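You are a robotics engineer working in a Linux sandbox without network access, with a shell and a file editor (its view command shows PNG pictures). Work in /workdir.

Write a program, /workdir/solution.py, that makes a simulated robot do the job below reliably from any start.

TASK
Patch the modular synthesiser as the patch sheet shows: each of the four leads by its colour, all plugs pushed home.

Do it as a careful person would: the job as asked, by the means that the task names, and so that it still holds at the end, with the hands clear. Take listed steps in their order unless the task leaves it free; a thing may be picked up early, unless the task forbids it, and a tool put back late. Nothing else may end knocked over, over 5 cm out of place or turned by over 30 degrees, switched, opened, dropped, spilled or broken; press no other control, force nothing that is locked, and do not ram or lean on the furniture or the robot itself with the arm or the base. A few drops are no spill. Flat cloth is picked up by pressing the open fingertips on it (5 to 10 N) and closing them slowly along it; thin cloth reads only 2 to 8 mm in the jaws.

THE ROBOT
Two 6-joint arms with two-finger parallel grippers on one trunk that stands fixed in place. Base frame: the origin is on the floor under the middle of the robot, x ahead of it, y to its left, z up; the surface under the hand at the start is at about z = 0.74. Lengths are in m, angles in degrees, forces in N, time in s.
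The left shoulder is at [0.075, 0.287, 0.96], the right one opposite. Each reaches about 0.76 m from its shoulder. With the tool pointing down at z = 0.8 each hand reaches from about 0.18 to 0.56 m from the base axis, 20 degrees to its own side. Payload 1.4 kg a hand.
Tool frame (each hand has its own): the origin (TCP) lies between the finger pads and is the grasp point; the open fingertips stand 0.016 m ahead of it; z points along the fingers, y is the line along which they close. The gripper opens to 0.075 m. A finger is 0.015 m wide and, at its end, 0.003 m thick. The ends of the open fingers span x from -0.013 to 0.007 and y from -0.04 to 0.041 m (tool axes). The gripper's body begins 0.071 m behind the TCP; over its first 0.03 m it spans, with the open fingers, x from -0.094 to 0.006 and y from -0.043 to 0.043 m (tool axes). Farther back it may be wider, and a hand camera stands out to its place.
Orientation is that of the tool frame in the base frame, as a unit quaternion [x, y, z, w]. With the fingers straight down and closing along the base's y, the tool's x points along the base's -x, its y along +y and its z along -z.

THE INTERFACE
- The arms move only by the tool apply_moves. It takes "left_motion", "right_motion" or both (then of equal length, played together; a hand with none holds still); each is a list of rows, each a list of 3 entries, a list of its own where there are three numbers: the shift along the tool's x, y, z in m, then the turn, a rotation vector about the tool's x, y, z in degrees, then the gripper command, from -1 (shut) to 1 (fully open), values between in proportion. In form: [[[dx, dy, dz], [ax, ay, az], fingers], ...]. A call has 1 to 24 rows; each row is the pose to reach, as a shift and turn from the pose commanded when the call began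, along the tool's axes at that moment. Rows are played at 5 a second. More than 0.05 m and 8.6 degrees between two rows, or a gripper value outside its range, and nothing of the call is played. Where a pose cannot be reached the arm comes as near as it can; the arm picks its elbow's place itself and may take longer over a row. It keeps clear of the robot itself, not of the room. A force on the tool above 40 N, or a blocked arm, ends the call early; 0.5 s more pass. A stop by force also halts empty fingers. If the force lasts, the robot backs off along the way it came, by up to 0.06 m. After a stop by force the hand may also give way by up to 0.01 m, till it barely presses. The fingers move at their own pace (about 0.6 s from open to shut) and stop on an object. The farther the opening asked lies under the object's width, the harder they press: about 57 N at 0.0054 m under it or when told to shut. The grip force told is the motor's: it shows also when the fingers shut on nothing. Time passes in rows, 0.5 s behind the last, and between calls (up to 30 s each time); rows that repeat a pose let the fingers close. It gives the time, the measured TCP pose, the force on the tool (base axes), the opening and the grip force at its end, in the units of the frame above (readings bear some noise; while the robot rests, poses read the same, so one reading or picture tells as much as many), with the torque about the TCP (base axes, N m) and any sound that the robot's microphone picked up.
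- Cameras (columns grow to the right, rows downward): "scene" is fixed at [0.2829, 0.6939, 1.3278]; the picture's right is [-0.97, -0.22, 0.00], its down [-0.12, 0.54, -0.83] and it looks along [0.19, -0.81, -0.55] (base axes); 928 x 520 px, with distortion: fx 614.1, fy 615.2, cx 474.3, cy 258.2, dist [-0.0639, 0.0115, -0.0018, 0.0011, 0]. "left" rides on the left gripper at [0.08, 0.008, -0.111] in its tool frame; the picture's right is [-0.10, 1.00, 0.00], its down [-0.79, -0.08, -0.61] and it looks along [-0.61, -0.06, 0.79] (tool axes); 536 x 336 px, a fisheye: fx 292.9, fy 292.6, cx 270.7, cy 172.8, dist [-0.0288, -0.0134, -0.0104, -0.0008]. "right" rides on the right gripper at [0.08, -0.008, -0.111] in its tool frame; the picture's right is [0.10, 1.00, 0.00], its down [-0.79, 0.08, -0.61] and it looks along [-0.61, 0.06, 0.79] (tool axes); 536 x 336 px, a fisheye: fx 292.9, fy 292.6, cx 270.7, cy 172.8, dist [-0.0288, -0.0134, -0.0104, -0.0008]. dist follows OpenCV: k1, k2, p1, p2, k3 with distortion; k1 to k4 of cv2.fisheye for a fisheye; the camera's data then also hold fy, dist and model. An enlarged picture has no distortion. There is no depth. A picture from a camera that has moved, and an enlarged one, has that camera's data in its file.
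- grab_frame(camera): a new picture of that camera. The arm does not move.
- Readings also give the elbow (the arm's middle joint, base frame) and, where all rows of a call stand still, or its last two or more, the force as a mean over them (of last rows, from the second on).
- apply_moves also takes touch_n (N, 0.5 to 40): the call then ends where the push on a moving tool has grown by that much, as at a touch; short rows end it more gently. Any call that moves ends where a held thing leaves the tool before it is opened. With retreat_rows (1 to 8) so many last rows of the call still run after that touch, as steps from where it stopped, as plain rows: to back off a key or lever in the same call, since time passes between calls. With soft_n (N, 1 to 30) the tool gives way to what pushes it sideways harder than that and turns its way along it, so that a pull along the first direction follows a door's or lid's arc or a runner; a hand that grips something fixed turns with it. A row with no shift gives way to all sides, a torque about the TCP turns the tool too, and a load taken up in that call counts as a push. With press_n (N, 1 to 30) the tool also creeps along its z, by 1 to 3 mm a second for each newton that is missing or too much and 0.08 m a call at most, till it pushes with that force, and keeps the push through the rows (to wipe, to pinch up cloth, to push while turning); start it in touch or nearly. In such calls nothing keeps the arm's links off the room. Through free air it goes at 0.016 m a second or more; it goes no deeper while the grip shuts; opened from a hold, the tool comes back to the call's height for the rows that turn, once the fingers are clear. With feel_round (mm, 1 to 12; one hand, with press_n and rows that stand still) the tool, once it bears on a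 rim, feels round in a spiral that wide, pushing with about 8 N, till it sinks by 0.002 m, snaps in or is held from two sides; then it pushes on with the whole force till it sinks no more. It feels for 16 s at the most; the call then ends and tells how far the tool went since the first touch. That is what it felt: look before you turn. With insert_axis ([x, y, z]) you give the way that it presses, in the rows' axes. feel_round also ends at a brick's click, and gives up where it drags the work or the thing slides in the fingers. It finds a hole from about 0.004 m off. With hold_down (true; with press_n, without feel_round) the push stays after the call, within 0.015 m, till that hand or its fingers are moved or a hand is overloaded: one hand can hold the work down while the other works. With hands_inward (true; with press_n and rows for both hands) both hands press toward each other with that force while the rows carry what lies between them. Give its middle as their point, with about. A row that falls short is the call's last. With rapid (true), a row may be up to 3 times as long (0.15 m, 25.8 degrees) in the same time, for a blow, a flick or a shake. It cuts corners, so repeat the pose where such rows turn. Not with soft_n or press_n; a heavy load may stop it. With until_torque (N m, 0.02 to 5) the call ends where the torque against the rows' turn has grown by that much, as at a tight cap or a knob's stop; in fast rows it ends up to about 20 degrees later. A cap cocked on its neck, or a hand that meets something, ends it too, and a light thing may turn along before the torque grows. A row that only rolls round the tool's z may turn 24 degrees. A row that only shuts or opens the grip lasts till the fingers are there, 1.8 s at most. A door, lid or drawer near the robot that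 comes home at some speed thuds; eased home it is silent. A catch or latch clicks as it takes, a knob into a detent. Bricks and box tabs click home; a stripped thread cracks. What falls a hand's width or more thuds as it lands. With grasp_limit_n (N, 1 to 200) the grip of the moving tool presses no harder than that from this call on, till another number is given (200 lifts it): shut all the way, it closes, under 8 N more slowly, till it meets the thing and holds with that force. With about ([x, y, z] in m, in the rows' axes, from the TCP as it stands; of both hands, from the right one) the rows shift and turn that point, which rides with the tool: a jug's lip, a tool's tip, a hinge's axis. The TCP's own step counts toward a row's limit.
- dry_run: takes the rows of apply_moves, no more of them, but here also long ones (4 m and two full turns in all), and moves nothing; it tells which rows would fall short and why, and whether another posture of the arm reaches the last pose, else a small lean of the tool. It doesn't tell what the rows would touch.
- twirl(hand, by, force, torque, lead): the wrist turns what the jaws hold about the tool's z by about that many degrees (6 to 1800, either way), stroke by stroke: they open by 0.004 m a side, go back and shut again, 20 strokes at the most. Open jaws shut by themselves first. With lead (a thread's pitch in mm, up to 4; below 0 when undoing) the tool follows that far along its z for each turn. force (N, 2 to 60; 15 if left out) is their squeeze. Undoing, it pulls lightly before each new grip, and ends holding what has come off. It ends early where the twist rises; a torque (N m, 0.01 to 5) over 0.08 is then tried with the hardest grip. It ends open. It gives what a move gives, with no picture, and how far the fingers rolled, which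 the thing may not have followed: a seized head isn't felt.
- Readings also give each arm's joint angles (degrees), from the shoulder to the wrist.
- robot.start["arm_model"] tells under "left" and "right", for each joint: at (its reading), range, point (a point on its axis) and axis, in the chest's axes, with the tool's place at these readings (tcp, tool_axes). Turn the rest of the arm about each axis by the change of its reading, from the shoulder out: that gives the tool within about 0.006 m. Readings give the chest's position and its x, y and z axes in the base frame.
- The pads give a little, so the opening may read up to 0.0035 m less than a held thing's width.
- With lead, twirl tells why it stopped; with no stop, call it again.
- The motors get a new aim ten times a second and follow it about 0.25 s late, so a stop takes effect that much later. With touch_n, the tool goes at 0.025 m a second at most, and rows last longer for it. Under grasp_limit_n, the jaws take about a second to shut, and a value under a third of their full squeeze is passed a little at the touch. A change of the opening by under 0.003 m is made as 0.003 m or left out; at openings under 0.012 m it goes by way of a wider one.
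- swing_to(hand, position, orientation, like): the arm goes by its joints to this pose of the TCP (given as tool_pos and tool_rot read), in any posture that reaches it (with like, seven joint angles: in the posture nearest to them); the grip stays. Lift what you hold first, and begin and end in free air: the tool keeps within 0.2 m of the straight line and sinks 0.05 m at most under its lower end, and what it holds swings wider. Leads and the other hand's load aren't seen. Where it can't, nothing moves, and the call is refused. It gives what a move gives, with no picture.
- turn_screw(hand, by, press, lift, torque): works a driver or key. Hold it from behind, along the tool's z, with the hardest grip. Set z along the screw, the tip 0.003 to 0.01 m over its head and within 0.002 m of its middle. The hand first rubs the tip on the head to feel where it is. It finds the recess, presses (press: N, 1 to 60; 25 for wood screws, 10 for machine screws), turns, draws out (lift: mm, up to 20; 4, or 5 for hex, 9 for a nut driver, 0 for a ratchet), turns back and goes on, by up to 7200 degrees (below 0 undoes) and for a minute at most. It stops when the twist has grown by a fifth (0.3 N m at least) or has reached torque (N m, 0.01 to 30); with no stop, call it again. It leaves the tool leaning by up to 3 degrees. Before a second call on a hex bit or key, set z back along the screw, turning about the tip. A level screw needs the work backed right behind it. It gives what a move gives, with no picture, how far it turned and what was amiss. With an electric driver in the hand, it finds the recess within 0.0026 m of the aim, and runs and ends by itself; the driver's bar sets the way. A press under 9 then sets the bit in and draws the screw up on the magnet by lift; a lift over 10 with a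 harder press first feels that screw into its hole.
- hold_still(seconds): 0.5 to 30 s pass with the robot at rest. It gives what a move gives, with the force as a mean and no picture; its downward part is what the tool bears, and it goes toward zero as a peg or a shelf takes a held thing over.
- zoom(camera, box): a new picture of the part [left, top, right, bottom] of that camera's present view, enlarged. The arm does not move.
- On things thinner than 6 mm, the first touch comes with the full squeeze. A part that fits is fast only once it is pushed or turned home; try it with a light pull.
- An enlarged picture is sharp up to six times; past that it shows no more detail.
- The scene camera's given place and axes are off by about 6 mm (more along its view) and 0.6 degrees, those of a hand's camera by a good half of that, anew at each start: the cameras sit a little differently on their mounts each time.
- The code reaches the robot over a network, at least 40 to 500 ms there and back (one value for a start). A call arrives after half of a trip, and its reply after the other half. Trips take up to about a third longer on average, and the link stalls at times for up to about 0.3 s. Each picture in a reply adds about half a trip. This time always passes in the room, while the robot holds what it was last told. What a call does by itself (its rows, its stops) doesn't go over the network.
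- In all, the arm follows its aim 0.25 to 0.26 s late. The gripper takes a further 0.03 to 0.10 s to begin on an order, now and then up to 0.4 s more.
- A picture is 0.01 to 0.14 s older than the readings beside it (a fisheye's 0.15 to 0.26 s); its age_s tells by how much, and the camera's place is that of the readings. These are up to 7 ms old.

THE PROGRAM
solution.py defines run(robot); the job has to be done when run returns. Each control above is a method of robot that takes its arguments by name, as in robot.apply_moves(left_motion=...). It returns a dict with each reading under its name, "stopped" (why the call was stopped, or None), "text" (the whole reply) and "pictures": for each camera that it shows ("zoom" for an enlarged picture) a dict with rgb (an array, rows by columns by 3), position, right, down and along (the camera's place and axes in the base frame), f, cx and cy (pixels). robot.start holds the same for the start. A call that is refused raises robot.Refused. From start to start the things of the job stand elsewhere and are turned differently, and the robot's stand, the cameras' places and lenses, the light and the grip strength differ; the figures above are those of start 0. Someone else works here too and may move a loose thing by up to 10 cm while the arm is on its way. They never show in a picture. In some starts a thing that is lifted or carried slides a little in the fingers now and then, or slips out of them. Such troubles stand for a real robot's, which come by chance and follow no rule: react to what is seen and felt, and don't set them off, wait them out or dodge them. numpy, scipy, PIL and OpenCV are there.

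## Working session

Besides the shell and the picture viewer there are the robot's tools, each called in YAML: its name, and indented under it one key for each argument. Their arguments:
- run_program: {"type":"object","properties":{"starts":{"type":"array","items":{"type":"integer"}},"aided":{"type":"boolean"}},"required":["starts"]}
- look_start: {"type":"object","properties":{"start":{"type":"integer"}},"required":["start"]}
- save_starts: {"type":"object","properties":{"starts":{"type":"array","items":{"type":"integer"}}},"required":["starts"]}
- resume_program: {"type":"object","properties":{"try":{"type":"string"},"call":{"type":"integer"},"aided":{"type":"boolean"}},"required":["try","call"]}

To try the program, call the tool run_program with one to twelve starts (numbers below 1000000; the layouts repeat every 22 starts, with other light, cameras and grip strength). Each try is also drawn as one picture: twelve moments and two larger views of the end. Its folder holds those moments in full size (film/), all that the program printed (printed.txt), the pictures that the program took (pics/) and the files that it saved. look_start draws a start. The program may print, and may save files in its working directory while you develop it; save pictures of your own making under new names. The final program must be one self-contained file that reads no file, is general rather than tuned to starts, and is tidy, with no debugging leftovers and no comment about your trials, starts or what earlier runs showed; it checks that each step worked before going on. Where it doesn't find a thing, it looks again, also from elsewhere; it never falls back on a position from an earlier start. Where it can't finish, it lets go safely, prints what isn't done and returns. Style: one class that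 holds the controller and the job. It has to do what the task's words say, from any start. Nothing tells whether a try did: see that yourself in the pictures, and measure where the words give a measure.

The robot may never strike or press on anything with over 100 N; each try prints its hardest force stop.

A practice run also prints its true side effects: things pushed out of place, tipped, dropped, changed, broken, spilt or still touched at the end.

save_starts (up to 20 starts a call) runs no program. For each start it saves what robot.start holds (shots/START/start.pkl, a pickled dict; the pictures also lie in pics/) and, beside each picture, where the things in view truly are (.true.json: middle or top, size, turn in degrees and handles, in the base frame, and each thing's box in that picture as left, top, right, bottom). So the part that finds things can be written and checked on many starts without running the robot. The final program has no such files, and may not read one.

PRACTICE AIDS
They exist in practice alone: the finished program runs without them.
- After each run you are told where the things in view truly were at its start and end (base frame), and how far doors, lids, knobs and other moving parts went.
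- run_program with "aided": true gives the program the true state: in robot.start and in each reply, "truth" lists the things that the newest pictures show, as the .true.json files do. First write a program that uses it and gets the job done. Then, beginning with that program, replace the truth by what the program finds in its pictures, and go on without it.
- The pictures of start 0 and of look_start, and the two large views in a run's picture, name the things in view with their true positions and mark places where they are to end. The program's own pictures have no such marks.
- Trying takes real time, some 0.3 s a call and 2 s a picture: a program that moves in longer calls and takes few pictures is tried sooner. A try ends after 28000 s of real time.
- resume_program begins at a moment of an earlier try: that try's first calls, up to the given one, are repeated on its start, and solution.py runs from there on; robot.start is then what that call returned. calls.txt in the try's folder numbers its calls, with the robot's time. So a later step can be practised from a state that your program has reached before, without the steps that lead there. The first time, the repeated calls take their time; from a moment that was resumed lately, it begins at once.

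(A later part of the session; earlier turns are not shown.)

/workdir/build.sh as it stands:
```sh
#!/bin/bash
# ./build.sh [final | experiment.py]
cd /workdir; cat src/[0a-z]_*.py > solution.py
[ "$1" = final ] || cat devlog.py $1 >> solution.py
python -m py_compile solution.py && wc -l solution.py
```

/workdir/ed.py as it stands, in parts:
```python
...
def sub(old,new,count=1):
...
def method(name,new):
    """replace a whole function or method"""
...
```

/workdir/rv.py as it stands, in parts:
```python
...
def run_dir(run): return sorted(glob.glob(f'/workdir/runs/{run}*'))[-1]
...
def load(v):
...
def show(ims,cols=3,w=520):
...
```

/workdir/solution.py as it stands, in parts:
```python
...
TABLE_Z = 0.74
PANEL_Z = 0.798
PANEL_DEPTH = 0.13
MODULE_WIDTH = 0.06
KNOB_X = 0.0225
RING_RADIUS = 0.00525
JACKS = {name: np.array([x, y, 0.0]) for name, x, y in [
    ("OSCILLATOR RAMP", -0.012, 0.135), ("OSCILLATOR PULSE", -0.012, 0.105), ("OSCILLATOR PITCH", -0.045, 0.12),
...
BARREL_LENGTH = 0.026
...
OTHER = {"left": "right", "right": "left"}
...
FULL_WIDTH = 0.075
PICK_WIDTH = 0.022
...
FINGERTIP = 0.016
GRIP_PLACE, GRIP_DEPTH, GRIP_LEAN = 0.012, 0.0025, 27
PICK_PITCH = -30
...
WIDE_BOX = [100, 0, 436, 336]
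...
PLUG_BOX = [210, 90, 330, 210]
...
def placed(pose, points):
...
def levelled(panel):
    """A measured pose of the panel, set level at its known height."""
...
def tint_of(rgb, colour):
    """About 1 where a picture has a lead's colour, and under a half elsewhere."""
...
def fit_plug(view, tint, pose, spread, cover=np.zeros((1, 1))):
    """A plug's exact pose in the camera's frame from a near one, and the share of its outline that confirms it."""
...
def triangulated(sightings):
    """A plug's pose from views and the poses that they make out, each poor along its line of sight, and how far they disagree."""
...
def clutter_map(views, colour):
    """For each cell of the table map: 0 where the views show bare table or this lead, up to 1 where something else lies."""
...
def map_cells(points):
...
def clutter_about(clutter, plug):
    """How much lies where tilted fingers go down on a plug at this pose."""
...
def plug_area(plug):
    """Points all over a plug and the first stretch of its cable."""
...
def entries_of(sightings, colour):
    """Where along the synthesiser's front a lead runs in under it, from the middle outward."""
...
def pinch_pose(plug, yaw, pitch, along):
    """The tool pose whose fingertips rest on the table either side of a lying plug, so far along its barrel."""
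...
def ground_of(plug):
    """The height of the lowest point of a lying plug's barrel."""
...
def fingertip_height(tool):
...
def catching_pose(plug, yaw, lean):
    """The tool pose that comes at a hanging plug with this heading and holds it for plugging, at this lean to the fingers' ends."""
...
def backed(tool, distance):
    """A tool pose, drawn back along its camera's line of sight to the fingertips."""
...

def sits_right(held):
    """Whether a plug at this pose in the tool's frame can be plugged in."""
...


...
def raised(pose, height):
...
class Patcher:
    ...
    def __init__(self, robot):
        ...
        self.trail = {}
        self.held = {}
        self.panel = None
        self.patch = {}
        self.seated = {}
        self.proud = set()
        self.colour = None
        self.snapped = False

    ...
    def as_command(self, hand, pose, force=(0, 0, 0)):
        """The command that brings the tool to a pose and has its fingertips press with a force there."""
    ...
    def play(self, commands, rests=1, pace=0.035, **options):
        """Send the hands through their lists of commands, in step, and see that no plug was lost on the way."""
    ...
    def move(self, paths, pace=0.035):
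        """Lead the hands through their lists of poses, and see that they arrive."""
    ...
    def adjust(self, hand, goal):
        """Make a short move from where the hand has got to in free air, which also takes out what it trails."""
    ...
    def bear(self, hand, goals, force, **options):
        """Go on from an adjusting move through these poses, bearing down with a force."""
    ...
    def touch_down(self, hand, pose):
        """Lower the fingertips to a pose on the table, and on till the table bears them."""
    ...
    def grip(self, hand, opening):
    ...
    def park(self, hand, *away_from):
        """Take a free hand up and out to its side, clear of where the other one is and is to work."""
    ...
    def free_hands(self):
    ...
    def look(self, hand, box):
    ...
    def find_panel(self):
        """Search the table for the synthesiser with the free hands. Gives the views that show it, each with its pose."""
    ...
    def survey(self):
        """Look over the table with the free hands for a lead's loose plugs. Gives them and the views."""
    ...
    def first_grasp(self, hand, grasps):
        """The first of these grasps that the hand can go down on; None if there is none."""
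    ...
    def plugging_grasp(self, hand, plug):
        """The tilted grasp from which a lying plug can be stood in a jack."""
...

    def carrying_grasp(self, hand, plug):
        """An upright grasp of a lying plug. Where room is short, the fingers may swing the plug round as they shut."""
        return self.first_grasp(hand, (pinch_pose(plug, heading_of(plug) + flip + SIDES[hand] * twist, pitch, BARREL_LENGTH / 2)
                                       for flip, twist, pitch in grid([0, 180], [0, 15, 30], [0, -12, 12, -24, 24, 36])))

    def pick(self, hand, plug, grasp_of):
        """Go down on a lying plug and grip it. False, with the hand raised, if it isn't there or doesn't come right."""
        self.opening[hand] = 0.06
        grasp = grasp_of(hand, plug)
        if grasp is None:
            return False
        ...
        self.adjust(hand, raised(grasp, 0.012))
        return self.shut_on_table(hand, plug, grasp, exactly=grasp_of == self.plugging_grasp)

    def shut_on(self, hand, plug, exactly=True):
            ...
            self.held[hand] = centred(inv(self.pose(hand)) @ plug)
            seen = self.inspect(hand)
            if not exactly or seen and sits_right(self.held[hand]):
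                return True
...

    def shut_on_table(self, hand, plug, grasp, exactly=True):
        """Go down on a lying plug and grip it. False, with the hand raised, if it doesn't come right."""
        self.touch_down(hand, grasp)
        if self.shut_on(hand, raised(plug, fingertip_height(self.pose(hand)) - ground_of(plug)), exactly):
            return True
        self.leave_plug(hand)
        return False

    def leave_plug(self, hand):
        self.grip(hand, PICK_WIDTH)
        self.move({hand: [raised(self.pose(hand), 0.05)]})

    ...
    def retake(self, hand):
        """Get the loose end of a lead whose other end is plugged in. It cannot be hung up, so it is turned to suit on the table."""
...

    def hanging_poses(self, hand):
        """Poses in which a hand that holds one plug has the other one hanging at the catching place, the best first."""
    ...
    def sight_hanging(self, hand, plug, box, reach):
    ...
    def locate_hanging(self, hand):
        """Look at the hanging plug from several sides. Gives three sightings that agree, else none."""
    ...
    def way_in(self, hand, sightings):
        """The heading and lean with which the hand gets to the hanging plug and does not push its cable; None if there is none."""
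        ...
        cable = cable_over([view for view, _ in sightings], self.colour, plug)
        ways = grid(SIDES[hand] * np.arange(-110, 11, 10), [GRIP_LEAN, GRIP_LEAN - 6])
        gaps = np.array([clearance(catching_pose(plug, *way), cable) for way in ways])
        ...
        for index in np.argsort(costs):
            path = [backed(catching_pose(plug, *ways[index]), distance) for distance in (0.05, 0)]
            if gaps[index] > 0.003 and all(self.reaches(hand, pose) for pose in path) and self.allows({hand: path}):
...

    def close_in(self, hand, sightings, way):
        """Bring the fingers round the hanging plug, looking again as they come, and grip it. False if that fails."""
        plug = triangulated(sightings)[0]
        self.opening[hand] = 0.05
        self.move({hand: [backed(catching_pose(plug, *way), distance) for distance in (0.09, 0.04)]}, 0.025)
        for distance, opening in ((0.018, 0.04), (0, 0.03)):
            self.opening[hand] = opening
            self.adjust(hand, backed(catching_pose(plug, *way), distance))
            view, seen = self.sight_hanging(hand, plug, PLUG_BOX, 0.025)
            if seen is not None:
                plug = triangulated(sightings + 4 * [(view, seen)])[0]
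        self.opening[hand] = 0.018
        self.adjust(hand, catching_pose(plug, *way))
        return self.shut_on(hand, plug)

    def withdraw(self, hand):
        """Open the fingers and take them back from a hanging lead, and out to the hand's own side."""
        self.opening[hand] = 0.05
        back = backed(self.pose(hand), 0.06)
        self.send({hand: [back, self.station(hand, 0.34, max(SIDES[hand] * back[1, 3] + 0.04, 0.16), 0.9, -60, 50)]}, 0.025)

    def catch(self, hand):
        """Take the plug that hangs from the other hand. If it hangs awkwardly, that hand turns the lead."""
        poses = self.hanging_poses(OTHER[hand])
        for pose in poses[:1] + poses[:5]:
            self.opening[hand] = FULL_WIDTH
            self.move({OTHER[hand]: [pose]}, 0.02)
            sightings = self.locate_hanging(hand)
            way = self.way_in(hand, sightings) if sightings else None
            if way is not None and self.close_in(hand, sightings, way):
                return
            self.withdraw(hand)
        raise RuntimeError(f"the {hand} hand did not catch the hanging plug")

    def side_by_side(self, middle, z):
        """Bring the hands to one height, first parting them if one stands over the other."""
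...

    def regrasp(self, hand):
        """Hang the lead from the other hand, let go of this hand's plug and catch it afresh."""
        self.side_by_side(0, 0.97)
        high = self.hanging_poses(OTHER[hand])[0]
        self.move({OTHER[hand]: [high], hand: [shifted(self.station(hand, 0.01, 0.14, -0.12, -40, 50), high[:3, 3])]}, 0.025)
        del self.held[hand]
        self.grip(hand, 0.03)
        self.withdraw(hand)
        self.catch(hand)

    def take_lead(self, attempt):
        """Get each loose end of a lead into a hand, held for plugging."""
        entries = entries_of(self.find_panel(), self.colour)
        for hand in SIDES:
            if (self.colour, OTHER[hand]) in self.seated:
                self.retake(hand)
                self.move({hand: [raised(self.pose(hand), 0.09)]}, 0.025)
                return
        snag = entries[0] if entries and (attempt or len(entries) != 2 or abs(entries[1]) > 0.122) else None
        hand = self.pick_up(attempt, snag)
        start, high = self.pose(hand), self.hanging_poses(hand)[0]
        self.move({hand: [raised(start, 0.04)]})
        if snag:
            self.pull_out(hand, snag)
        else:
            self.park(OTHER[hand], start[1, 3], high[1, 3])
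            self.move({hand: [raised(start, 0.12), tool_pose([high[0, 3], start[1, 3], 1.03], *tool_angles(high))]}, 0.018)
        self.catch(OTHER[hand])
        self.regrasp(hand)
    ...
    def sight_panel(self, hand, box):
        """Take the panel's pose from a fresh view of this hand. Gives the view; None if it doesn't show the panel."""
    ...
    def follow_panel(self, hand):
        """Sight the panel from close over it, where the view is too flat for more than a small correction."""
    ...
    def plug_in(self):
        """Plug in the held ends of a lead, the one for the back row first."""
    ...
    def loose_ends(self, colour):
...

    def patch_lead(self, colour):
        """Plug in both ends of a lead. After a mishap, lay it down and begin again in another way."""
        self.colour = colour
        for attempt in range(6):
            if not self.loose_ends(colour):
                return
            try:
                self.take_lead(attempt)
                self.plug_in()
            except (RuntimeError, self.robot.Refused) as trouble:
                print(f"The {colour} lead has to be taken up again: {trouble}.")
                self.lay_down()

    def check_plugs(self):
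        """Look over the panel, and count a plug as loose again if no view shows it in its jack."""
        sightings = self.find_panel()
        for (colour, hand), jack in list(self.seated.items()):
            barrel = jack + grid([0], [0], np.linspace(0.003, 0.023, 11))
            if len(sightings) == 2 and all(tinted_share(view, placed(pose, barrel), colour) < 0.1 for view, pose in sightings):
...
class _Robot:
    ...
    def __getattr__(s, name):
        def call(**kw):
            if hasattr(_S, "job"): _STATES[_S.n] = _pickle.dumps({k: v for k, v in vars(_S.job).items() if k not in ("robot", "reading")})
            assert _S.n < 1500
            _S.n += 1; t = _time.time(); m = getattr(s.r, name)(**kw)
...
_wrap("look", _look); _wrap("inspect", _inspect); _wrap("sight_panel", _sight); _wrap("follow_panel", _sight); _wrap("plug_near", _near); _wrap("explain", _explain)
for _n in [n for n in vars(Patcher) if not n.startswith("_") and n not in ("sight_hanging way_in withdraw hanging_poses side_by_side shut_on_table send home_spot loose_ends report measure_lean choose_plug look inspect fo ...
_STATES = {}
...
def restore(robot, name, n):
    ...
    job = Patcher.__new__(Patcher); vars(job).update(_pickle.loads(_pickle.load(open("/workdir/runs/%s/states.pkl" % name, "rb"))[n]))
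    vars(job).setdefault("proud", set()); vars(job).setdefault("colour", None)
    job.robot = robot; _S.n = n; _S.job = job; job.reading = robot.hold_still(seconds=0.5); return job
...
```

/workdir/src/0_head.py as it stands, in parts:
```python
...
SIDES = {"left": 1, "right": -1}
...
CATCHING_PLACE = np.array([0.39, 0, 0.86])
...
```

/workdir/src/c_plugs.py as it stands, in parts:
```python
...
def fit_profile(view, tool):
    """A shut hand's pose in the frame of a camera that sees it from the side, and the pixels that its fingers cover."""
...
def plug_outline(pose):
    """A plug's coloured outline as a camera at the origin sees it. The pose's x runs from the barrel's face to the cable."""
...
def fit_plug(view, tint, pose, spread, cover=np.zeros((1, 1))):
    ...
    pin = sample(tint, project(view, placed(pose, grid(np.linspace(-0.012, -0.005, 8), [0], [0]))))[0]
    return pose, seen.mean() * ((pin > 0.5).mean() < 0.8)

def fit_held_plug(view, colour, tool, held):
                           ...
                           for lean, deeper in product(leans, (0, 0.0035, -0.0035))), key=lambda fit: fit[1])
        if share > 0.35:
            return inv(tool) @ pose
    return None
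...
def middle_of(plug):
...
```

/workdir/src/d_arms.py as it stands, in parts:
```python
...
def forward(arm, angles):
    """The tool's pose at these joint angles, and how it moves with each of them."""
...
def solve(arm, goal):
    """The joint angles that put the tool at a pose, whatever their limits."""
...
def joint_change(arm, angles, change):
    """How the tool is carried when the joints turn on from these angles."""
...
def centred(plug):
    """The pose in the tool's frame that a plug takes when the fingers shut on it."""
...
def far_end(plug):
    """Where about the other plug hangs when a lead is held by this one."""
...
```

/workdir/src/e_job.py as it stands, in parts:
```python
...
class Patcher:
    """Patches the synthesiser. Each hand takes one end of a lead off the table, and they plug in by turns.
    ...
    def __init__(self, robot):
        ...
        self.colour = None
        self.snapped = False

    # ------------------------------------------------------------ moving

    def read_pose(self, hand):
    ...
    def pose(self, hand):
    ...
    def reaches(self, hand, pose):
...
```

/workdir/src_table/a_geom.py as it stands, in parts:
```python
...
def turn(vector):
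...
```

```bash
cd /workdir && python tc.py 031_start133 20 45 | cut -c1-150; python tc.py 031_start145 "pull_out" 9 | cut -c1-150; sed -n '/^def fit_outline/,/^def /p' src/b_panel.py
```

```text
20 > patch_lead red
20 > take_lead 0
20 > find_panel
21 7 l [386.9 120.8 997.8] [-9.5 24 -0.4] F[-0.1 0.6 -1.3] w75.1 g0 r [387.3 -122 998.2] [4.5 24.3 1.8] F[-0.6 -1.1 -0.2] w75.1 g0
23 < find_panel [[_,<[-143.1 -97.1 395.1] h49>],[_,<[31.6 -109.3 369.3] h108>]]
23 > pick_up 0 0.0945
23 > survey
24 6 l [327.1 122.2 1001.9] [0 -1.1 0] F[0.2 -0.8 0] w75.1 g0 r [328.8 -120.2 1001] [-5 -0.4 -1.1] F[-1.8 -0.8 -1.6] w75.1 g0
26 < survey [[<[365.6 12.9 745.3] h12>,<[356.2 55.7 745.3] h12>],[_,_]]
27 6 r [307.7 -256.5 969.7] [-5.5 -4 -0.9] F[1.4 -0.2 0.5] w75.1 g0
28 > pick left <[365.6 12.9 745.3] h12> carrying_grasp
30 9 l [377.5 18.3 798.6] [12.5 -1.2 0.3] F[0.6 -0.5 0.3] w59.9 g0
31 plug_near <[365.2 8.9 746] h12> err [1 -1.1 0.9] -0 tilt -0.7 true 0
33 5 l [375.3 13.4 772.8] [12.2 -1.6 0.4] F[-0.9 0.8 -0.6] w34.0 g0
34 plug_near <[364.1 9.1 747.5] h12> err [-0.1 -0.8 2.1] -0 tilt -2.0 true 0
36 2 l [375.5 12.2 770.5] [12.1 -1.3 0.1] F[0.8 0.6 0.5] w21.8 g0
37 4 l [373.7 12.3 757.5] [12.1 -1.2 -0.1] F[0.6 0.4 2.4] w21.8 g0
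37 > shut_on left <[364.1 9.1 746.7] h12> False
38 4 l [373.4 13.4 757.6] [12.1 -1 0.3] F[1.3 0.1 1.2] w9.2 g57
39 inspect True grip [11.6 -0.1 -5.5] axis -2.3 -0.1
39 < shut_on True
39 < pick True
39 < pick_up left
40 3 l [376.7 13.6 791.5] [12.2 -0.5 0.3] F[1.1 -0.8 -1.5] w9.2 g57
40 > pull_out left 0.0945
41 5 r [306.6 -382.3 971.2] [-5.6 -3.8 0] F[0.7 0.4 0.2] w75.1 g0
42 24 l [415.9 38.2 878.5] [-5.1 21 2.6] F[4.2 -3.3 -7.5] w8.9 g56
43 24 l [419.2 -0 1004.6] [-11 33.6 10.2] F[-4.5 10.2 -13] w8.9 g57
44 11 l [428.9 -33.8 1062] [-14.7 41.3 13.2] F[-1.1 4.3 -10.1] w8.9 g57
45 5 l [440.5 -45.4 1090.8] [-13.9 48 11.9] F[1.5 1.4 -5.2] w8.9 g57 ["left OOR: row 4 (row 4: the arm can't take that pose from this posture; short b
46 10 l [447.4 -73.1 1190.5] [11.1 65.3 -16.4] F[0.1 0.4 -1.3] w8.9 g57
46 > catch right
47 15 l [442.2 -4.2 1146.6] [-76.7 34.6 26.1] F[0.7 -0.5 0.7] w8.9 g58 stopped in row 15 (left hand): the arm was blocked; the commanded pose is now t
48 7 l [442.2 -4.2 1146.6] [-76.7 34.6 26.1] F[0.7 -0.5 1.1] w8.9 g57 ['left OOR: row 1 (row 1: joint 3, 4 at its end (1 is at the shoulder); short by
48 ! catch RuntimeError('the left hand did not get where it was sent')
48 ! take_lead RuntimeError('the left hand did not get where it was sent')
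48 > lay_down
49 10 r [305 -396.9 968.3] [-5.1 -4.2 -0.2] F[1.6 0.1 1.4] w75.1 g0 
50 24 l [442.3 -4.5 1145.9] [-76.3 34.3 25.6] F[0.1 -0.2 -1.2] w8.9 g58 ["left OOR: row 1 (row 1: the arm can't take that pose from this posture; shor
51 3 l [441.2 -4.9 1146.9] [-76.3 34.3 25.6] F[1.5 0 -0.9] w21.8 g0 ['heard: thud, thud', ]
52 2 l [441.3 -4.4 1146.9] [-76.3 34.3 25.6] F[0 0.6 -0.3] w21.8 g0 
52 > take_lead 1
52 > find_panel
53 15 l [388.2 120.1 1000.3] [-10.1 24.3 -0.4] F[0.3 -0.7 0.2] w21.8 g0 r [386.2 -121.5 998] [4.4 23.6 2] F[-0.7 -0.9 -1] w75.1 g0 
56 3 l [399.2 180 981.3] [-4.9 34.2 -0.8] F[-0.2 -0.7 0.9] w21.8 g0 r [397.7 -176.8 979.6] [-0.9 33.7 2.7] F[0.2 1 0.4] w75.1 g0 
173 > pull_out right -0.1255
174 5 l [307.6 351.3 970.9] [2.7 -3.6 -2.4] F[0 -0.6 -0.8] w75.0 g0
175 24 r [437.3 -74.3 852.8] [2.9 22.1 0.8] F[1.1 -0.6 -8.8] w9.2 g58
176 24 r [432 -36.5 976.7] [5.3 32.5 -2.1] F[1.3 -2.4 -12.7] w8.7 g58
177 15 r [455.6 34.6 1123.6] [-1.8 55 10.1] F[1.6 1.7 1.2] w8.7 g58
178 5 r [458.2 41.6 1150.9] [-5.3 58.8 13.8] F[1.5 1.1 1.3] w8.7 g58
178 > catch left
179 18 r [370.2 -58.9 1110.9] [71.7 21 -13.4] F[1.9 0.7 0.8] w8.7 g58
179 > locate_hanging left
def fit_outline(view, pose, outline, find_edges, reaches, spread):
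    """Move a pose in the camera's frame till its outline lies on the picture's edges.

    outline(pose) gives points and outward directions in the camera's frame, find_edges gives each point's
    distance to its edge in pixels (nan where there is none), and spread is how far the first pose may be off
    along and about its own axes. Returns the pose and which points found their edge.
    """
    first = pose
    axes = np.kron(np.eye(2), first[:3, :3])
    prior = np.diag(1 / np.asarray(spread)) @ axes.T
    for reach in reaches:
        points, outward = outline(pose)
        pixels = project(view, points)
        along = project(view, points + 1e-5 * np.cross(outward[0], outward[1])) - pixels
        normals = unit(along[:, ::-1] * [1, -1])
        normals *= np.sign(np.sum(normals * (project(view, points + 1e-5 * outward[0]) - pixels), 1, keepdims=True))
        gaps = find_edges(pixels, normals, reach)
        seen = ~np.isnan(gaps)
        if seen.sum() < 12:
            return pose, np.zeros(len(gaps), bool)
        targets = (pixels + normals * np.nan_to_num(gaps)[:, None])[seen]

        def misses(trial):
            return np.sum((project(view, outline(trial)[0][seen]) - targets) * normals[seen], 1)

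        for scale in np.geomspace(reach / 2, max(reach / 8, reaches[-1] / 4), 4):
            centre = first[:3, 3]
            miss = misses(pose)
            slopes = np.stack([misses(nudged(pose, step, centre)) - miss for step in 1e-6 * np.eye(6)], 1) / 1e-6
            weights = 1 / (1 + (miss / scale) ** 2) / (3 * scale)
            rows = np.vstack([slopes * weights[:, None], prior])
            wanted = -np.r_[miss * weights, prior @ offset(pose, first, centre)]
            pose = nudged(pose, np.linalg.lstsq(rows, wanted, rcond=None)[0], centre)
    seen[seen] = np.abs(misses(pose)) < reaches[-1] / 2
    return pose, seen


def step_edges(view, pixels, normals, reach, steps, least):
```

```bash
cd /workdir && python - <<'E'
import glob,re,numpy as np
for d in sorted(glob.glob('runs/02[4-9]*')+glob.glob('runs/03*')):
    F=[]
    try: L=open(d+'/trace.txt').read().split('\n')
    except: continue
    for l in L:
        if ' mv ' not in l: continue
        for m in re.finditer(r'[lr] \[([^\]]*)\] \[([^\]]*)\] F\[([^\]]*)\]',l):
            p=np.array(m.group(1).split(),float); f=np.array(m.group(3).split(),float)
            if 860<p[2]<1050 and p[0]<400: F.append(f)
    F=np.array(F)
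    if len(F)>30: print(d[5:],len(F),np.percentile(F[:,2],[0,1,50,99]).round(1),np.percentile(np.linalg.norm(F,axis=1),[50,99]).round(1))
E
```

```text
024_start101 100 [-2.5 -2.2 -0.2  1.6] [1.2 3.8]
024_start102 99 [-2.3 -2.  -0.2  1.4] [1.3 3.7]
024_start107 46 [-1.9 -1.7 -0.2  1.4] [1.2 3.4]
024_start108 97 [-2.2 -2.  -0.2  1.2] [1.3 3.7]
024_start112 115 [-2.5 -2.3 -0.3  1.2] [1.2 4.3]
024_start114 74 [-2.  -1.8 -0.3  1.1] [1.2 3.7]
024_start118 78 [-2.6 -2.4 -0.1  1.1] [1.2 4.7]
026_start128 157 [-2.4 -2.  -0.1  1.6] [1.2 3.9]
026_start129 90 [-2.2 -2.2 -0.1  1.2] [1.3 4.5]
026_start133 230 [-1.9 -1.8  0.   1.7] [1.3 4.7]
026_start134 186 [-3.  -1.8 -0.2  1.3] [1.2 4. ]
026_start139 189 [-2.7 -2.1 -0.2  1.6] [1.4 4.2]
026_start145 486 [-7.6 -2.  -0.1  1.6] [1.4 4.9]
030_start134 304 [-2.2 -1.9  0.   1.8] [1.1 3.5]
031_start129 558 [-6.3 -2.4 -0.2  1.6] [1.1 4.4]
031_start133 197 [-3.  -2.6 -0.3  1.5] [1.4 4.2]
031_start134 123 [-3.4 -2.4 -0.2  1.6] [1.1 4.2]
031_start145 513 [-2.7 -2.  -0.1  1.3] [1.2 3.5]
```

```bash
cd /workdir && cp -r src src_v31 && cat > /tmp/p.py <<'E'
from ed import *
method('tool_angles','''
def tool_angles(pose):
    return Rotation.from_matrix(pose[:3, :3] * [-1, 1, -1]).as_euler("ZYX", degrees=True) * [1, -1, 1]


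def tool_numbers(pose):
    """A tool's position and its turn from pointing down, which can be blended without taking the wrist through its stop."""
    return np.r_[pose[:3, 3], turn_vector(pose[:3, :3] * [-1, 1, -1])]
''')
method('way_between','''
def way_between(first, last, count):
    """So many evenly spaced tool poses after the first, up to the last."""
    return [frame(row[:3], turn(row[3:]) * [-1, 1, -1]) for row in np.linspace(tool_numbers(first), tool_numbers(last), count + 1)[1:]]
''')
method('rows_between','''
def rows_between(first, last, pace):
    step = tool_numbers(last) - tool_numbers(first)
    return int(max(norm(step[:3]) / pace, np.degrees(norm(step[3:])) / 7)) + 1
''')
method('eased','''
def eased(arm, pose):
    """The pose, with the fingers tilted away from the robot as far as the wrist's stop demands."""
    angles = solve(arm, pose)
    excess = np.clip(angles[3] - arm.limits[1, 3] + 0.03, 0, 0.6)
    axis = forward(arm, angles)[1][3:, 3]
    for tilt in np.arange(0, 0.7, 0.035):
        trial = nudged(pose, np.r_[0, 0, 0, -tilt * axis], pose[:3, 3])
        if not excess or solve(arm, trial)[3] < arm.limits[1, 3] - 0.03:
            break
    return trial
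''')
E
PYTHONPATH=. python /tmp/p.py && ./build.sh && cat > t43.py <<'E'
exec(open('rv.py').read().split("if __name__")[0])
import pickle
S=pickle.load(open(run_dir('031_start134')+'/states.pkl','rb'))
j=Patcher.__new__(Patcher); vars(j).update(pickle.loads(S[88]))
for hand in SIDES:
    arm=j.arms[hand]; print(np.degrees(arm.limits))
    for p in (0,20,40):
        t=j.station(hand,0.39,0.05,1.12,-35,p); e=eased(arm,t); print(hand,p,np.degrees(solve(arm,t)),tool_angles(e),np.degrees(solve(arm,e)))
hand='left'
for name,H in (('plug',j.held['left']),('carry',centred(frame([0.013,0,0.011],turn([0,0,np.pi])))),('flip',centred(frame([-0.013,0,0.011])))):
  for heading in (55,15,90,-100,-160):
    ways=grid([-75,-50,-25,0],[30,45,60,72],np.arange(-105,106,35))
    tools=[j.station(hand,0,0,0,y,p)@flat_frame(0,s) for y,p,s in ways]
    costs=[(t@H)[:3,0]@(np.array([0,0,1])-flat_frame(0,heading)[:3,0]) for t in tools]
    for k,i in enumerate(np.argsort(costs)):
        t=shifted(tools[i],CATCHING_PLACE-middle_of(far_end(tools[i]@H)))
        if j.reaches(hand,t): print(name,heading,k,ways[i],t[:3,3]*1e3,'exit %.0f el %.0f'%(heading_of(t@H),np.degrees(np.arcsin((t@H)[2,0]))),np.degrees(solve(j.arms[hand],t))); break
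E
python t43.py
```

```text
1736 solution.py
[[-148.  -88.    2.  -88.    2. -118.]
 [ 173.  118.  175.   88.  178.  118.]]
left 0 [ 36.932  52.297   4.026 123.669  90.001   2.029] [-34.696  30.061  -1.133] [36.936 24.088 43.495 82.34  90.004  1.97 ]
left 20 [ 37.228  46.113   4.026 109.875  90.772   2.127] [-34.808  30.018  -0.453] [37.228 24.208 43.281 82.501 90.772  2.127]
left 40 [37.61  10.334 66.918 62.781 91.694  2.028] [-35.  40.   0.] [37.61  10.334 66.918 62.781 91.694  2.028]
[[-148.  -88.    2.  -88.    2. -118.]
 [ 173.  118.  175.   88.  178.  118.]]
right 0 [ 36.959  51.139   6.426 122.422  90.004   2.   ] [34.698 30.061  1.124] [36.963 24.149 43.425 82.344 90.006  1.943]
right 20 [ 37.253  44.965   6.426 108.619  90.767   2.098] [34.809 30.019  0.449] [37.253 24.27  43.212 82.504 90.767  2.098]
right 40 [37.63  10.383 66.876 62.768 91.682  2.   ] [35. 40. -0.] [37.63  10.383 66.876 62.768 91.682  2.   ]
plug 55 0 [ -75   72 -105] [ 337.088  -38.093 1123.959] exit 46 el -5 [ 31.733  -2.934 113.341   3.635  49.343  88.805]
plug 15 0 [ -75   72 -105] [ 337.088  -38.093 1123.959] exit 46 el -5 [ 31.733  -2.934 113.341   3.635  49.343  88.805]
plug 90 0 [ -25   72 -105] [ 385.169  -65.018 1123.959] exit 96 el -5 [ 52.73   -3.295 114.743  -1.284 116.291 114.246]
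plug -100 0 [  0  72 105] [ 412.812   61.167 1123.246] exit -121 el -4 [ 55.839   1.031 108.013  11.03  141.926 -80.487]
plug -160 0 [-50  72 105] [ 451.52    21.842 1123.246] exit -171 el -4 [  35.469   -5.89   117.72    -3.275   76.22  -109.562]
carry 55 0 [ -50   72 -105] [ 333.548  -41.253 1131.938] exit 45 el -14 [ 43.245 -14.139 122.606  -0.348  83.602 102.921]
carry 15 0 [ -75   72 -105] [ 321.403  -13.53  1131.938] exit 20 el -14 [ 29.309  -8.742 116.468   7.213  47.137  87.458]
carry 90 2 [ -25   72 -105] [ 356.271  -61.245 1131.938] exit 70 el -14 [ 56.633  -7.807 116.77    1.934 119.946 115.798]
carry -100 0 [  0  72 105] [ 385.315   69.761 1131.938] exit -95 el -14 [ 59.073  -3.603 109.994  15.933 144.693 -77.683]
carry -160 1 [-50  72 105] [ 440.429   48.431 1131.938] exit -145 el -14 [  32.45   -11.479  120.36    -0.062   73.36  -110.564]
flip 55 0 [-75  60  35] [ 343.037  -44.835 1159.517] exit 51 el -45 [ 45.467   1.085  81.591  40.888  64.752 -50.791]
flip 15 0 [-75  72  35] [ 332.749  -33.769 1161.247] exit 39 el -51 [ 43.327 -10.221 101.763  19.352  60.066 -45.774]
flip 90 0 [-25  72  35] [ 379.068  -65.564 1161.247] exit 89 el -51 [ 61.796   7.62   84.016  20.459 124.75  -21.964]
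flip -100 0 [  0  72 -35] [ 407.801   64.041 1161.247] exit -114 el -51 [ 46.405  -9.088  99.638  24.693 133.558  53.006]
flip -160 0 [-50  72 -35] [ 450.5     27.528 1161.247] exit -164 el -51 [24.473  1.946 90.844 17.012 65.83  26.624]
```

```bash
cd /workdir && cat > /tmp/p.py <<'E'
from ed import *
method('eased','''
def eased(arm, pose):
    """The pose, with the fingers tilted away from the robot as far as the wrist's stop demands."""
    for _ in range(20):
        angles = solve(arm, pose)
        if angles[3] < arm.limits[1, 3] - 0.03:
            break
        pose = nudged(pose, np.r_[0, 0, 0, -0.035 * forward(arm, angles)[1][3:, 3]], pose[:3, 3])
    return pose
''')
sub('GRIP_PLACE, GRIP_DEPTH, GRIP_LEAN = 0.012, 0.0025, 27','GRIP_PLACE, GRIP_DEPTH, GRIP_LEAN = 0.012, 0.003, 27')
sub('KNOB_X = 0.0225','KNOB_X = 0.0225\nCHEEK_Y = 0.157\nFOOT_X, FOOT_Y = 0.05, 0.138')
sub('''        self.held = {}
''','''        self.held = {}
        self.overreach = {hand: 0.0035 for hand in SIDES}
''')
method('sits_right','''
def grip_of(held):
    """How a plug sits in the tool: how far along its barrel and beyond its axis the fingertips are, and its lean to their ends."""
    along, _, short = placed(inv(held), [0, 0, FINGERTIP])
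    return along, -short, np.degrees(np.arctan2(-held[2, 0], -held[0, 0]))


def sits_right(held):
    """Whether a plug at this pose in the tool's frame can be plugged in."""
    along, depth, lean = grip_of(held)
    return abs(along - GRIP_PLACE) < 0.0055 and abs(depth - GRIP_DEPTH) < 0.0052 and -12 < lean - GRIP_LEAN < 20
''')
method('inspect','''
    def inspect(self, hand, doubt):
        """Measure how the plug sits between the fingers, given the doubt about its depth. False if it doesn't show."""
        view = self.look(hand, PLUG_BOX)
        pose, share = fit_plug(view, tint_of(view.rgb, self.colour), view.tool @ self.held[hand], [0.004, 0.0006, doubt, 1e-4, 0.006, 0.03])
        if share > 0.3:
            self.held[hand] = inv(view.tool) @ pose
        return share > 0.3
''')
sub('''        self.inspect(hand)
        self.follow_panel(hand)''','''        self.inspect(hand, 0.0003)
        self.follow_panel(hand)''')
method('shut_on','''
    def shut_on(self, hand, plug):
        """Grip the plug that is between the fingers. False, with the fingers open again, if they did not get it."""
        if 0.008 < self.grip(hand, 0) < 0.0115:
            self.held[hand] = centred(inv(self.pose(hand)) @ plug)
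            self.inspect(hand, 0.005)
            return True
        self.grip(hand, PICK_WIDTH)
        return False
''')
method('shut_on_table','''
    def shut_on_table(self, hand, plug, grasp, exactly=True):
        """Go down on a lying plug and grip it. False, with the hand raised, if it doesn't come right."""
        self.touch_down(hand, grasp)
        if self.shut_on(hand, raised(plug, fingertip_height(self.pose(hand)) - ground_of(plug))):
            if not exactly or sits_right(self.held[hand]):
                return True
            del self.held[hand]
        self.leave_plug(hand)
        return False
''')
method('carrying_grasp','''
    def carrying_grasp(self, hand, plug):
        """An upright grasp of a lying plug. Where room is short, the fingers may swing the plug round as they shut."""
        return self.first_grasp(hand, (pinch_pose(plug, heading_of(plug) + flip + SIDES[hand] * twist, pitch, BARREL_LENGTH / 2)
                                       for flip, twist, pitch in grid([0, 180], [0, 15, 30], [0, -12, 12, -24, 24, 36])))

    def best_grasp(self, hand, plug):
        grasp = self.plugging_grasp(hand, plug)
        return self.carrying_grasp(hand, plug) if grasp is None else grasp
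''')
method('pick_up','''
    def pick_up(self, attempt, hook):
        """Take hold of a plug of the lead, first trying the one that lies freer. Gives the hand that holds it."""
        for retry in range(attempt, attempt + 4):
            plugs, views = self.survey()
            clutter = clutter_map(views, self.colour)
            plugs.sort(key=lambda plug: clutter[map_cells(plug_area(plug))].mean())
            plug = plugs[retry % len(plugs)]
            grasp_of = self.carrying_grasp if retry or clutter_about(clutter, plug) > 12 else self.best_grasp
            for hand in [hook] if hook else sorted(SIDES, key=lambda hand: -SIDES[hand] * plug[1, 3]):
                self.park(OTHER[hand], plug[1, 3])
                if grasp_of(hand, plug) is not None:
                    if self.pick(hand, plug, grasp_of):
                        return hand
                    break
        raise RuntimeError(f"no hand got hold of a {self.colour} plug")
''')
method('pull_out','''
    def draw(self, hand, path):
        """Draw the held lead along a path. False, with the hand back where it began, if the lead holds it fast."""
        start = self.pose(hand)
        for goal in path:
            for _ in range(3):
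                self.send({hand: [goal]}, 0.015, touch_n=5)
                if not self.reading["stopped"]:
                    break
            else:
                self.move({hand: [start]}, 0.02)
                return False
        return True

    def pinch_case(self, hand):
        """Take the synthesiser by the front edge of its wooden cheek."""
        for further in (0, 0.003, 0.006):
            grasp = self.station(hand, further - PANEL_DEPTH / 2, CHEEK_Y, -0.03, 0, 48) @ frame([0.006, 0, -FINGERTIP])
            self.opening[hand] = 0.036
            self.move({hand: [self.panel @ shifted(grasp, [-0.04, 0, 0.11])]})
            self.sight_panel(hand, WIDE_BOX)
            self.panel = levelled(self.panel)
            self.move({hand: [self.panel @ shifted(grasp, [-0.025, 0, 0.03]), self.panel @ shifted(grasp, [-0.012, 0, 0])]}, 0.02)
            self.adjust(hand, self.panel @ shifted(grasp, [0.005, 0, 0]))
            if 0.01 < self.grip(hand, 0) < 0.016:
                return
            self.leave_case(hand)
        raise RuntimeError("the synthesiser's cheek cannot be gripped")

    def leave_case(self, hand):
        self.grip(hand, 0.03)
        self.move({hand: [shifted(self.pose(hand), [-0.025, 0, 0.01]), shifted(self.pose(hand), [-0.04, 0, 0.08])]}, 0.02)

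    def unhook(self, hand):
        """Free the held lead from round a foot: the other hand tilts the case back while this one draws the lead out."""
        lifter = OTHER[hand]
        self.pinch_case(lifter)
        level = self.pose(lifter)
        hinge = placed(self.panel, [FOOT_X, 0, TABLE_Z - PANEL_Z])
        tilted = nudged(level, np.r_[0, 0, 0, self.panel[:3, :3] @ [-0.03 * SIDES[lifter], 0.13, 0]], hinge)
        for force in np.arange(6, 22, 2):
            self.bear(lifter, [tilted], -force)
            if self.pose(lifter)[2, 3] > level[2, 3] + 0.013:
                break
        x, y, _ = placed(self.panel, [-FOOT_X, SIDES[hand] * FOOT_Y, 0])
        out = self.station(hand, 0.3, SIDES[hand] * y + np.sqrt(max(0.24 ** 2 - (x - 0.3) ** 2, 0)), 0.79, -20, -15)
        freed = self.draw(hand, [out, raised(out, 0.18)])
        self.bear(lifter, [level], 0)
        self.leave_case(lifter)
        return freed

    def lift_lead(self, attempt):
        """Take a lead up by one plug. One that runs in under the synthesiser near a foot may be looped round it."""
        entries = entries_of(self.find_panel(), self.colour)
        outer = entries and (len(entries) != 2 or abs(entries[1]) > FOOT_Y - 0.016)
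        hook = self.nearer_hand(entries[-1]) if outer else self.hooks.get(self.colour)
        hand = self.pick_up(attempt, hook)
        start = self.pose(hand)
        self.move({hand: [raised(start, 0.015)]})
        if hook and not self.unhook(hand):
            raise RuntimeError("the lead does not come out from under the synthesiser")
        here = self.pose(hand)
        self.park(OTHER[hand], here[1, 3], 0)
        if not self.draw(hand, [self.station(hand, 0.38, SIDES[hand] * here[1, 3], 1.03, 0, 20)]):
            self.hooks[self.colour] = self.nearer_hand(placed(inv(self.panel), start[:3, 3])[1])
            raise RuntimeError("the lead is caught under the synthesiser")

    @staticmethod
    def nearer_hand(y):
        return "left" if y > 0 else "right"
''')
sub('''        self.proud = set()
''','''        self.proud = set()
        self.hooks = {}
''')
method('send','''
    def send(self, paths, pace=0.035, **options):
        """Lead the hands through their lists of poses, as far as they get."""
        self.play({hand: [self.as_command(hand, pose) for pose in path] for hand, path in paths.items()}, pace=pace, **options)
''')
method('hanging_poses','''
    def hanging_pose(self, hand, heading):
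        """The pose in which a hand that holds one plug has the other one hanging at the catching place.

        The cable leaves the hand at about this heading, and as little upward as can be, since a sharp bend would stay in it.
        """
        tools = [self.station(hand, 0, 0, 0, yaw, pitch) @ flat_frame(0, spin)
                 for yaw, pitch, spin in grid([-75, -50, -25, 0], [30, 50, 70], np.arange(-105, 106, 35))]
        tools.sort(key=lambda tool: (tool @ self.held[hand])[:3, 0] @ ([0, 0, 1] - flat_frame(0, SIDES[hand] * heading)[:3, 0]))
        for tool in tools:
            tool = shifted(tool, CATCHING_PLACE - middle_of(far_end(tool @ self.held[hand])))
            if self.reaches(hand, tool):
                return tool
        raise RuntimeError(f"the {hand} hand cannot hold the lead up")
''')
sub('''            path = [backed(catching_pose(plug, *ways[index]), distance) for distance in (0.05, 0)]''','''            path = [backed(catching_pose(plug, *ways[index]), distance) for distance in (0.07, 0.035, 0)]''')
sub('''        ways = grid(SIDES[hand] * np.arange(-110, 11, 10), [GRIP_LEAN, GRIP_LEAN - 6])''','''        ways = grid(SIDES[hand] * np.arange(-110, -9, 10), [GRIP_LEAN, GRIP_LEAN - 6, GRIP_LEAN + 10])''')
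method('close_in','''
    def close_in(self, hand, sightings, way):
        """Bring the fingers round the hanging plug, looking again as they come, and grip it. False if that fails.

        The views misjudge the plug's distance, alike each time, so the hand reaches on by what it found wanting before.
        """
        def short_of(plug, distance):
            return backed(catching_pose(plug, *way), distance - self.overreach[hand])

        plug = triangulated(sightings)[0]
        self.opening[hand] = 0.05
        self.send({hand: [short_of(plug, 0.075), short_of(plug, 0.04)]}, 0.025)
        if norm(self.pose(hand)[:3, 3] - short_of(plug, 0.04)[:3, 3]) > 0.012:
            return False
        for distance, opening in ((0.02, 0.04), (0.003, 0.03)):
            self.opening[hand] = opening
            self.adjust(hand, short_of(plug, distance))
            view, seen = self.sight_hanging(hand, plug, PLUG_BOX, 0.025)
            if seen is not None:
                plug = triangulated(sightings + 4 * [(view, seen)])[0]
        self.opening[hand] = 0.018
        self.adjust(hand, short_of(plug, 0))
        if not self.shut_on(hand, shifted(plug, short_of(plug, 0)[:3, 3] - catching_pose(plug, *way)[:3, 3])):
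            return False
        self.overreach[hand] += 0.6 * np.clip(GRIP_DEPTH - grip_of(self.held[hand])[1], -0.005, 0.005)
        if not sits_right(self.held[hand]):
            del self.held[hand]
        return hand in self.held
''')
method('withdraw','''
    def withdraw(self, hand):
        """Open the fingers and take them back from a hanging lead, and out to the hand's own side."""
        self.grip(hand, 0.04)
        back = backed(self.pose(hand), 0.06)
        self.send({hand: [back, self.station(hand, 0.34, max(SIDES[hand] * back[1, 3] + 0.04, 0.16), 0.9, -60, 50)]}, 0.025)
''')
method('catch','''
    def catch(self, hand):
        """Take the plug that hangs from the other hand. If it hangs awkwardly, that hand turns the lead."""
        for heading in (50, 95, 50, -120, -170, 95):
            self.opening[hand] = FULL_WIDTH
            self.send({OTHER[hand]: [self.hanging_pose(OTHER[hand], heading)]}, 0.02)
            sightings = self.locate_hanging(hand)
            way = self.way_in(hand, sightings) if sightings else None
            if way is not None and self.close_in(hand, sightings, way):
                return
            self.withdraw(hand)
        raise RuntimeError(f"the {hand} hand did not catch the hanging plug")
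''')
method('regrasp','''
    def regrasp(self, hand):
        """Hang the lead from the other hand, let go of this hand's plug and catch it afresh."""
        self.side_by_side(0, 0.96)
        self.send({OTHER[hand]: [self.hanging_pose(OTHER[hand], 50)], hand: [self.station(hand, 0.39, 0.09, 0.92, -50, 55)]}, 0.025)
        del self.held[hand]
        self.withdraw(hand)
        self.catch(hand)
''')
method('take_lead','''
    def take_lead(self, attempt):
        """Get each loose end of a lead into a hand, held for plugging."""
        loose = self.loose_ends(self.colour)
        if len(loose) == 1:
            if not self.held:
                self.find_panel()
                self.retake(*loose)
                self.move({hand: [raised(self.pose(hand), 0.09)] for hand in loose}, 0.025)
            return
        if not self.held:
            self.lift_lead(attempt)
        for hand in self.free_hands():
            self.catch(hand)
        for hand in SIDES:
            if not sits_right(self.held[hand]):
                self.regrasp(hand)
''')
method('lay_down','''
    def back_off(self):
        """After a mishap: take the free hands up and out, and the others up from the panel, as far as they get."""
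        self.panel = levelled(self.panel)
        for hand in SIDES:
            here = self.pose(hand)
            if hand in self.held:
                self.send({hand: [raised(here, np.clip(0.88 - here[2, 3], 0, 0.06))]}, 0.015)
            else:
                self.opening[hand] = np.clip(self.reading[hand + "_width"], PICK_WIDTH, FULL_WIDTH)
                clear = raised(here, max(0.9 - here[2, 3], 0))
                self.send({hand: [clear, shifted(clear, [0, SIDES[hand] * 0.1, 0]), self.station(hand, 0.31, 0.4, 0.97, 0, -3)]}, 0.025)

    def lay_down(self):
        """Put what the hands hold back on the table, and raise them."""
        hands = list(self.held)
        self.held.clear()
        middle = sum(self.pose(hand)[1, 3] for hand in hands) / max(len(hands), 1)
        goals = {hand: self.station(hand, 0.33, SIDES[hand] * middle + 0.09 * (len(hands) - 1), TABLE_Z + 0.03, -20, 0) for hand in hands}
        for height in (0.1, 0):
            self.send({hand: [raised(goal, min(height, max(self.pose(hand)[2, 3] - goal[2, 3], 0)))] for hand, goal in goals.items()}, 0.02)
        for hand in hands:
            self.grip(hand, PICK_WIDTH)
        self.send({hand: [raised(goal, 0.12)] for hand, goal in goals.items()}, 0.02)
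''')
method('patch_lead','''
    def patch_lead(self, colour):
        """Plug in both ends of a lead. After a mishap, go on with what is still held, or lay it down and begin anew."""
        self.colour = colour
        for attempt in range(5):
            if not self.loose_ends(colour):
                return
            try:
                self.take_lead(attempt)
                self.plug_in()
            except (RuntimeError, self.robot.Refused) as trouble:
                print(f"Trouble with the {colour} lead: {trouble}.")
                if "slipped" not in str(trouble) or attempt == 4:
                    self.back_off()
                    self.lay_down()
                else:
                    self.back_off()
''')
sub('assert _S.n < 1500','assert _S.n < 1000')
sub('"sight_hanging way_in withdraw hanging_poses','"nearer_hand best_grasp sight_hanging way_in withdraw hanging_pose')
sub('''    vars(job).setdefault("proud", set());''','''    vars(job).setdefault("hooks", {}); vars(job).setdefault("overreach", {h: 0.0035 for h in SIDES}); vars(job).setdefault("proud", set());''')
E
PYTHONPATH=. python /tmp/p.py && ./build.sh && grep -n "fit_plug(" solution.py
```

```text
1820 solution.py
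457:def fit_plug(view, tint, pose, spread, cover=np.zeros((1, 1))):
483:        pose, share = max((fit_plug(view, tint, tool @ nudged(held, [0, 0, deeper, 0, lean, 0], middle_of(held)),
519:        fits = [fit_plug(view, tint, shifted(guess, lift * unit(-guess[:3, 3])), [0.003, 0.01, np.ptp(lifts) / 4, 1e-4, 0.15, 0.3])
1075:        pose, share = fit_plug(view, tint_of(view.rgb, self.colour), view.tool @ self.held[hand], [0.004, 0.0006, doubt, 1e-4, 0.006, 0.03])
1608:        pose, share = fit_plug(view, tint_of(view.rgb, self.colour), guess, [0.005, 0.0005, 0.0003, 1e-4, 0.01, 0.03])
```

```bash
cd /workdir && cat > /tmp/p.py <<'E'
from ed import *
sub('''    return pose, seen.mean() * ((pin > 0.5).mean() < 0.8)''','''    in_sight = np.sum(sample(cover, project(view, plug_outline(pose)[0]))[0] < 0.5)
    return pose, seen.sum() / max(in_sight, 24) * ((pin > 0.5).mean() < 0.8)''')
sub('''        if share > 0.35:
            return inv(tool) @ pose''','''        if share > 0.55:
            return inv(tool) @ pose''')
sub('''                if "slipped" not in str(trouble) or attempt == 4:
                    self.back_off()
                    self.lay_down()
                else:
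                    self.back_off()
''','''                self.back_off()
                if not self.slipped or attempt == 4:
                    self.lay_down()
                self.slipped = False
''')
sub('''                del self.held[hand]
                raise RuntimeError(f"the plug slipped''','''                del self.held[hand]
                self.slipped = True
                raise RuntimeError(f"the plug slipped''')
sub('''        self.snapped = False

    # ---''','''        self.snapped = False
        self.slipped = False

    # ---''')
sub('''        goals = {hand: self.station(hand, 0.33, SIDES[hand] * middle + 0.09 * (len(hands) - 1), TABLE_Z + 0.03, -20, 0) for hand in hands}
''','''        goals = {hand: self.station(hand, self.panel[0, 3] - 0.21, SIDES[hand] * middle + 0.09 * (len(hands) - 1), TABLE_Z + 0.03, -20, 0)
                 for hand in hands}
''')
sub('''vars(job).setdefault("hooks", {});''','''vars(job).setdefault("hooks", {}); vars(job).setdefault("slipped", False);''')
E
PYTHONPATH=. python /tmp/p.py && ./build.sh && cat > t44.py <<'E'
# offline: the gauge fit on old views
exec(open('rv.py').read().split("if __name__")[0])
import re,pickle
for run in sys.argv[1:]:
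    V=views(run); S=pickle.load(open(run_dir(run)+'/states.pkl','rb')); out=[]
    for l in open(run_dir(run)+'/trace.txt'):
        w=l.split()
        if len(w)>2 and w[1]=='lean':
            n=int(w[0]); v=load(V[n]); h=OTHER[v.hand]; st=pickle.loads(S[n-1]); H=st['held'][h]
            lag=[x for x in pickle.load(open(run_dir(run)+'/lag.pkl','rb')) if x['n']<n and x['hand']==h][-1] if 1 else None
            arm=st['arms'][h]; tool=joint_change(arm,lag['angles'],st['joint_error'][h])@forward(arm,lag['read'])[0]
            if grip_of(H)[1]>0.0015 and h=='left' and '129' in run: H=H@frame([0,0,0.004*np.sign(H[2,2])])
            tool,cover=fit_profile(v,inv(v.pose)@tool); tint=tint_of(v.rgb,v.colour)
            pose,share=max((fit_plug(v,tint,tool@nudged(H,[0,0,d,0,0,0],middle_of(H)),[0.004,1e-4,0.003,1e-4,0.15,1e-3],cover) for d in (0,0.0035,-0.0035)),key=lambda f:f[1])
            a,d,le=grip_of(inv(tool)@pose); out.append('%d%s %.2f d%.1f l%.0f'%(n,h[0],share,d*1e3,le))
    print(run,' | '.join(out))
E
python t44.py 031_start129 031_start134 031_start145 030_start134
```

```text
1823 solution.py
031_start129 89l 1.00 d-4.1 l26 | 90r 1.00 d2.3 l28 | 92l 1.00 d-4.0 l26 | 93r 1.00 d2.3 l28 | 119r 1.00 d2.4 l28 | 120l 1.00 d-1.8 l32 | 251l 1.00 d-2.7 l27 | 252r 1.00 d2.7 l23 | 254l 0.97 d-2.7 l27 | 255r 1.00 d2.7 l23 | 281r 1.00 d2.7 l23 | 282l 1.00 d-2.8 l35 | 284r 1.00 d2.7 l24 | 285l 1.00 d-2.8 l35 | 311r 1.00 d2.7 l23 | 312l 1.00 d-2.4 l36 | 314r 1.00 d2.7 l23 | 315l 1.00 d-2.5 l36 | 951r 1.00 d1.9 l28 | 952l 0.97 d-3.2 l29 | 954r 1.00 d1.9 l28 | 955l 1.00 d-3.3 l30 | 980r 1.00 d2.0 l28 | 981l 1.00 d-3.1 l33 | 983r 1.00 d1.9 l28 | 984l 1.00 d-3.1 l33 | 1049r 1.00 d2.0 l28 | 1050l 1.00 d-3.6 l34 | 1052r 1.00 d2.0 l28 | 1053l 1.00 d-3.6 l34 | 1202l 1.00 d-2.4 l29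 | 1203r 1.00 d2.3 l29 | 1205l 1.00 d-2.3 l29 | 1206r 1.00 d2.3 l29 | 1231r 1.00 d2.3 l29 | 1232l 0.97 d-2.1 l33 | 1234r 1.00 d2.3 l29 | 1235l 1.00 d-2.2 l33 | 1260r 0.97 d2.3 l29 | 1261l 0.92 d-3.2 l32 | 1263r 1.00 d2.3 l29 | 1264l 1.00 d-3.2 l32
031_start134 89r 1.00 d0.2 l26 | 90l 1.00 d-1.8 l31 | 211r 1.00 d-1.4 l27 | 212l 1.00 d-0.6 l30 | 330l 0.95 d-0.3 l27 | 331r 1.00 d-1.2 l26 | 481r 1.00 d-0.9 l29 | 482l 1.00 d-0.8 l26
031_start145 87r 1.00 d1.6 l24 | 88l 0.86 d1.6 l28 | 280l 0.78 d2.0 l27 | 281r 0.46 d6.5 l20 | 283l 0.65 d4.2 l23 | 284r 0.41 d6.1 l21
030_start134 122r 1.00 d5.3 l30 | 123l 1.00 d1.2 l30 | 493l 0.81 d3.5 l29 | 494r 1.00 d1.9 l30 | 608r 1.00 d-1.8 l32 | 609l 1.00 d-0.8 l29 | 611r 1.00 d-1.7 l32 | 612l 1.00 d-0.8 l29 | 632l 1.00 d-0.8 l29 | 633r 1.00 d2.1 l29
```

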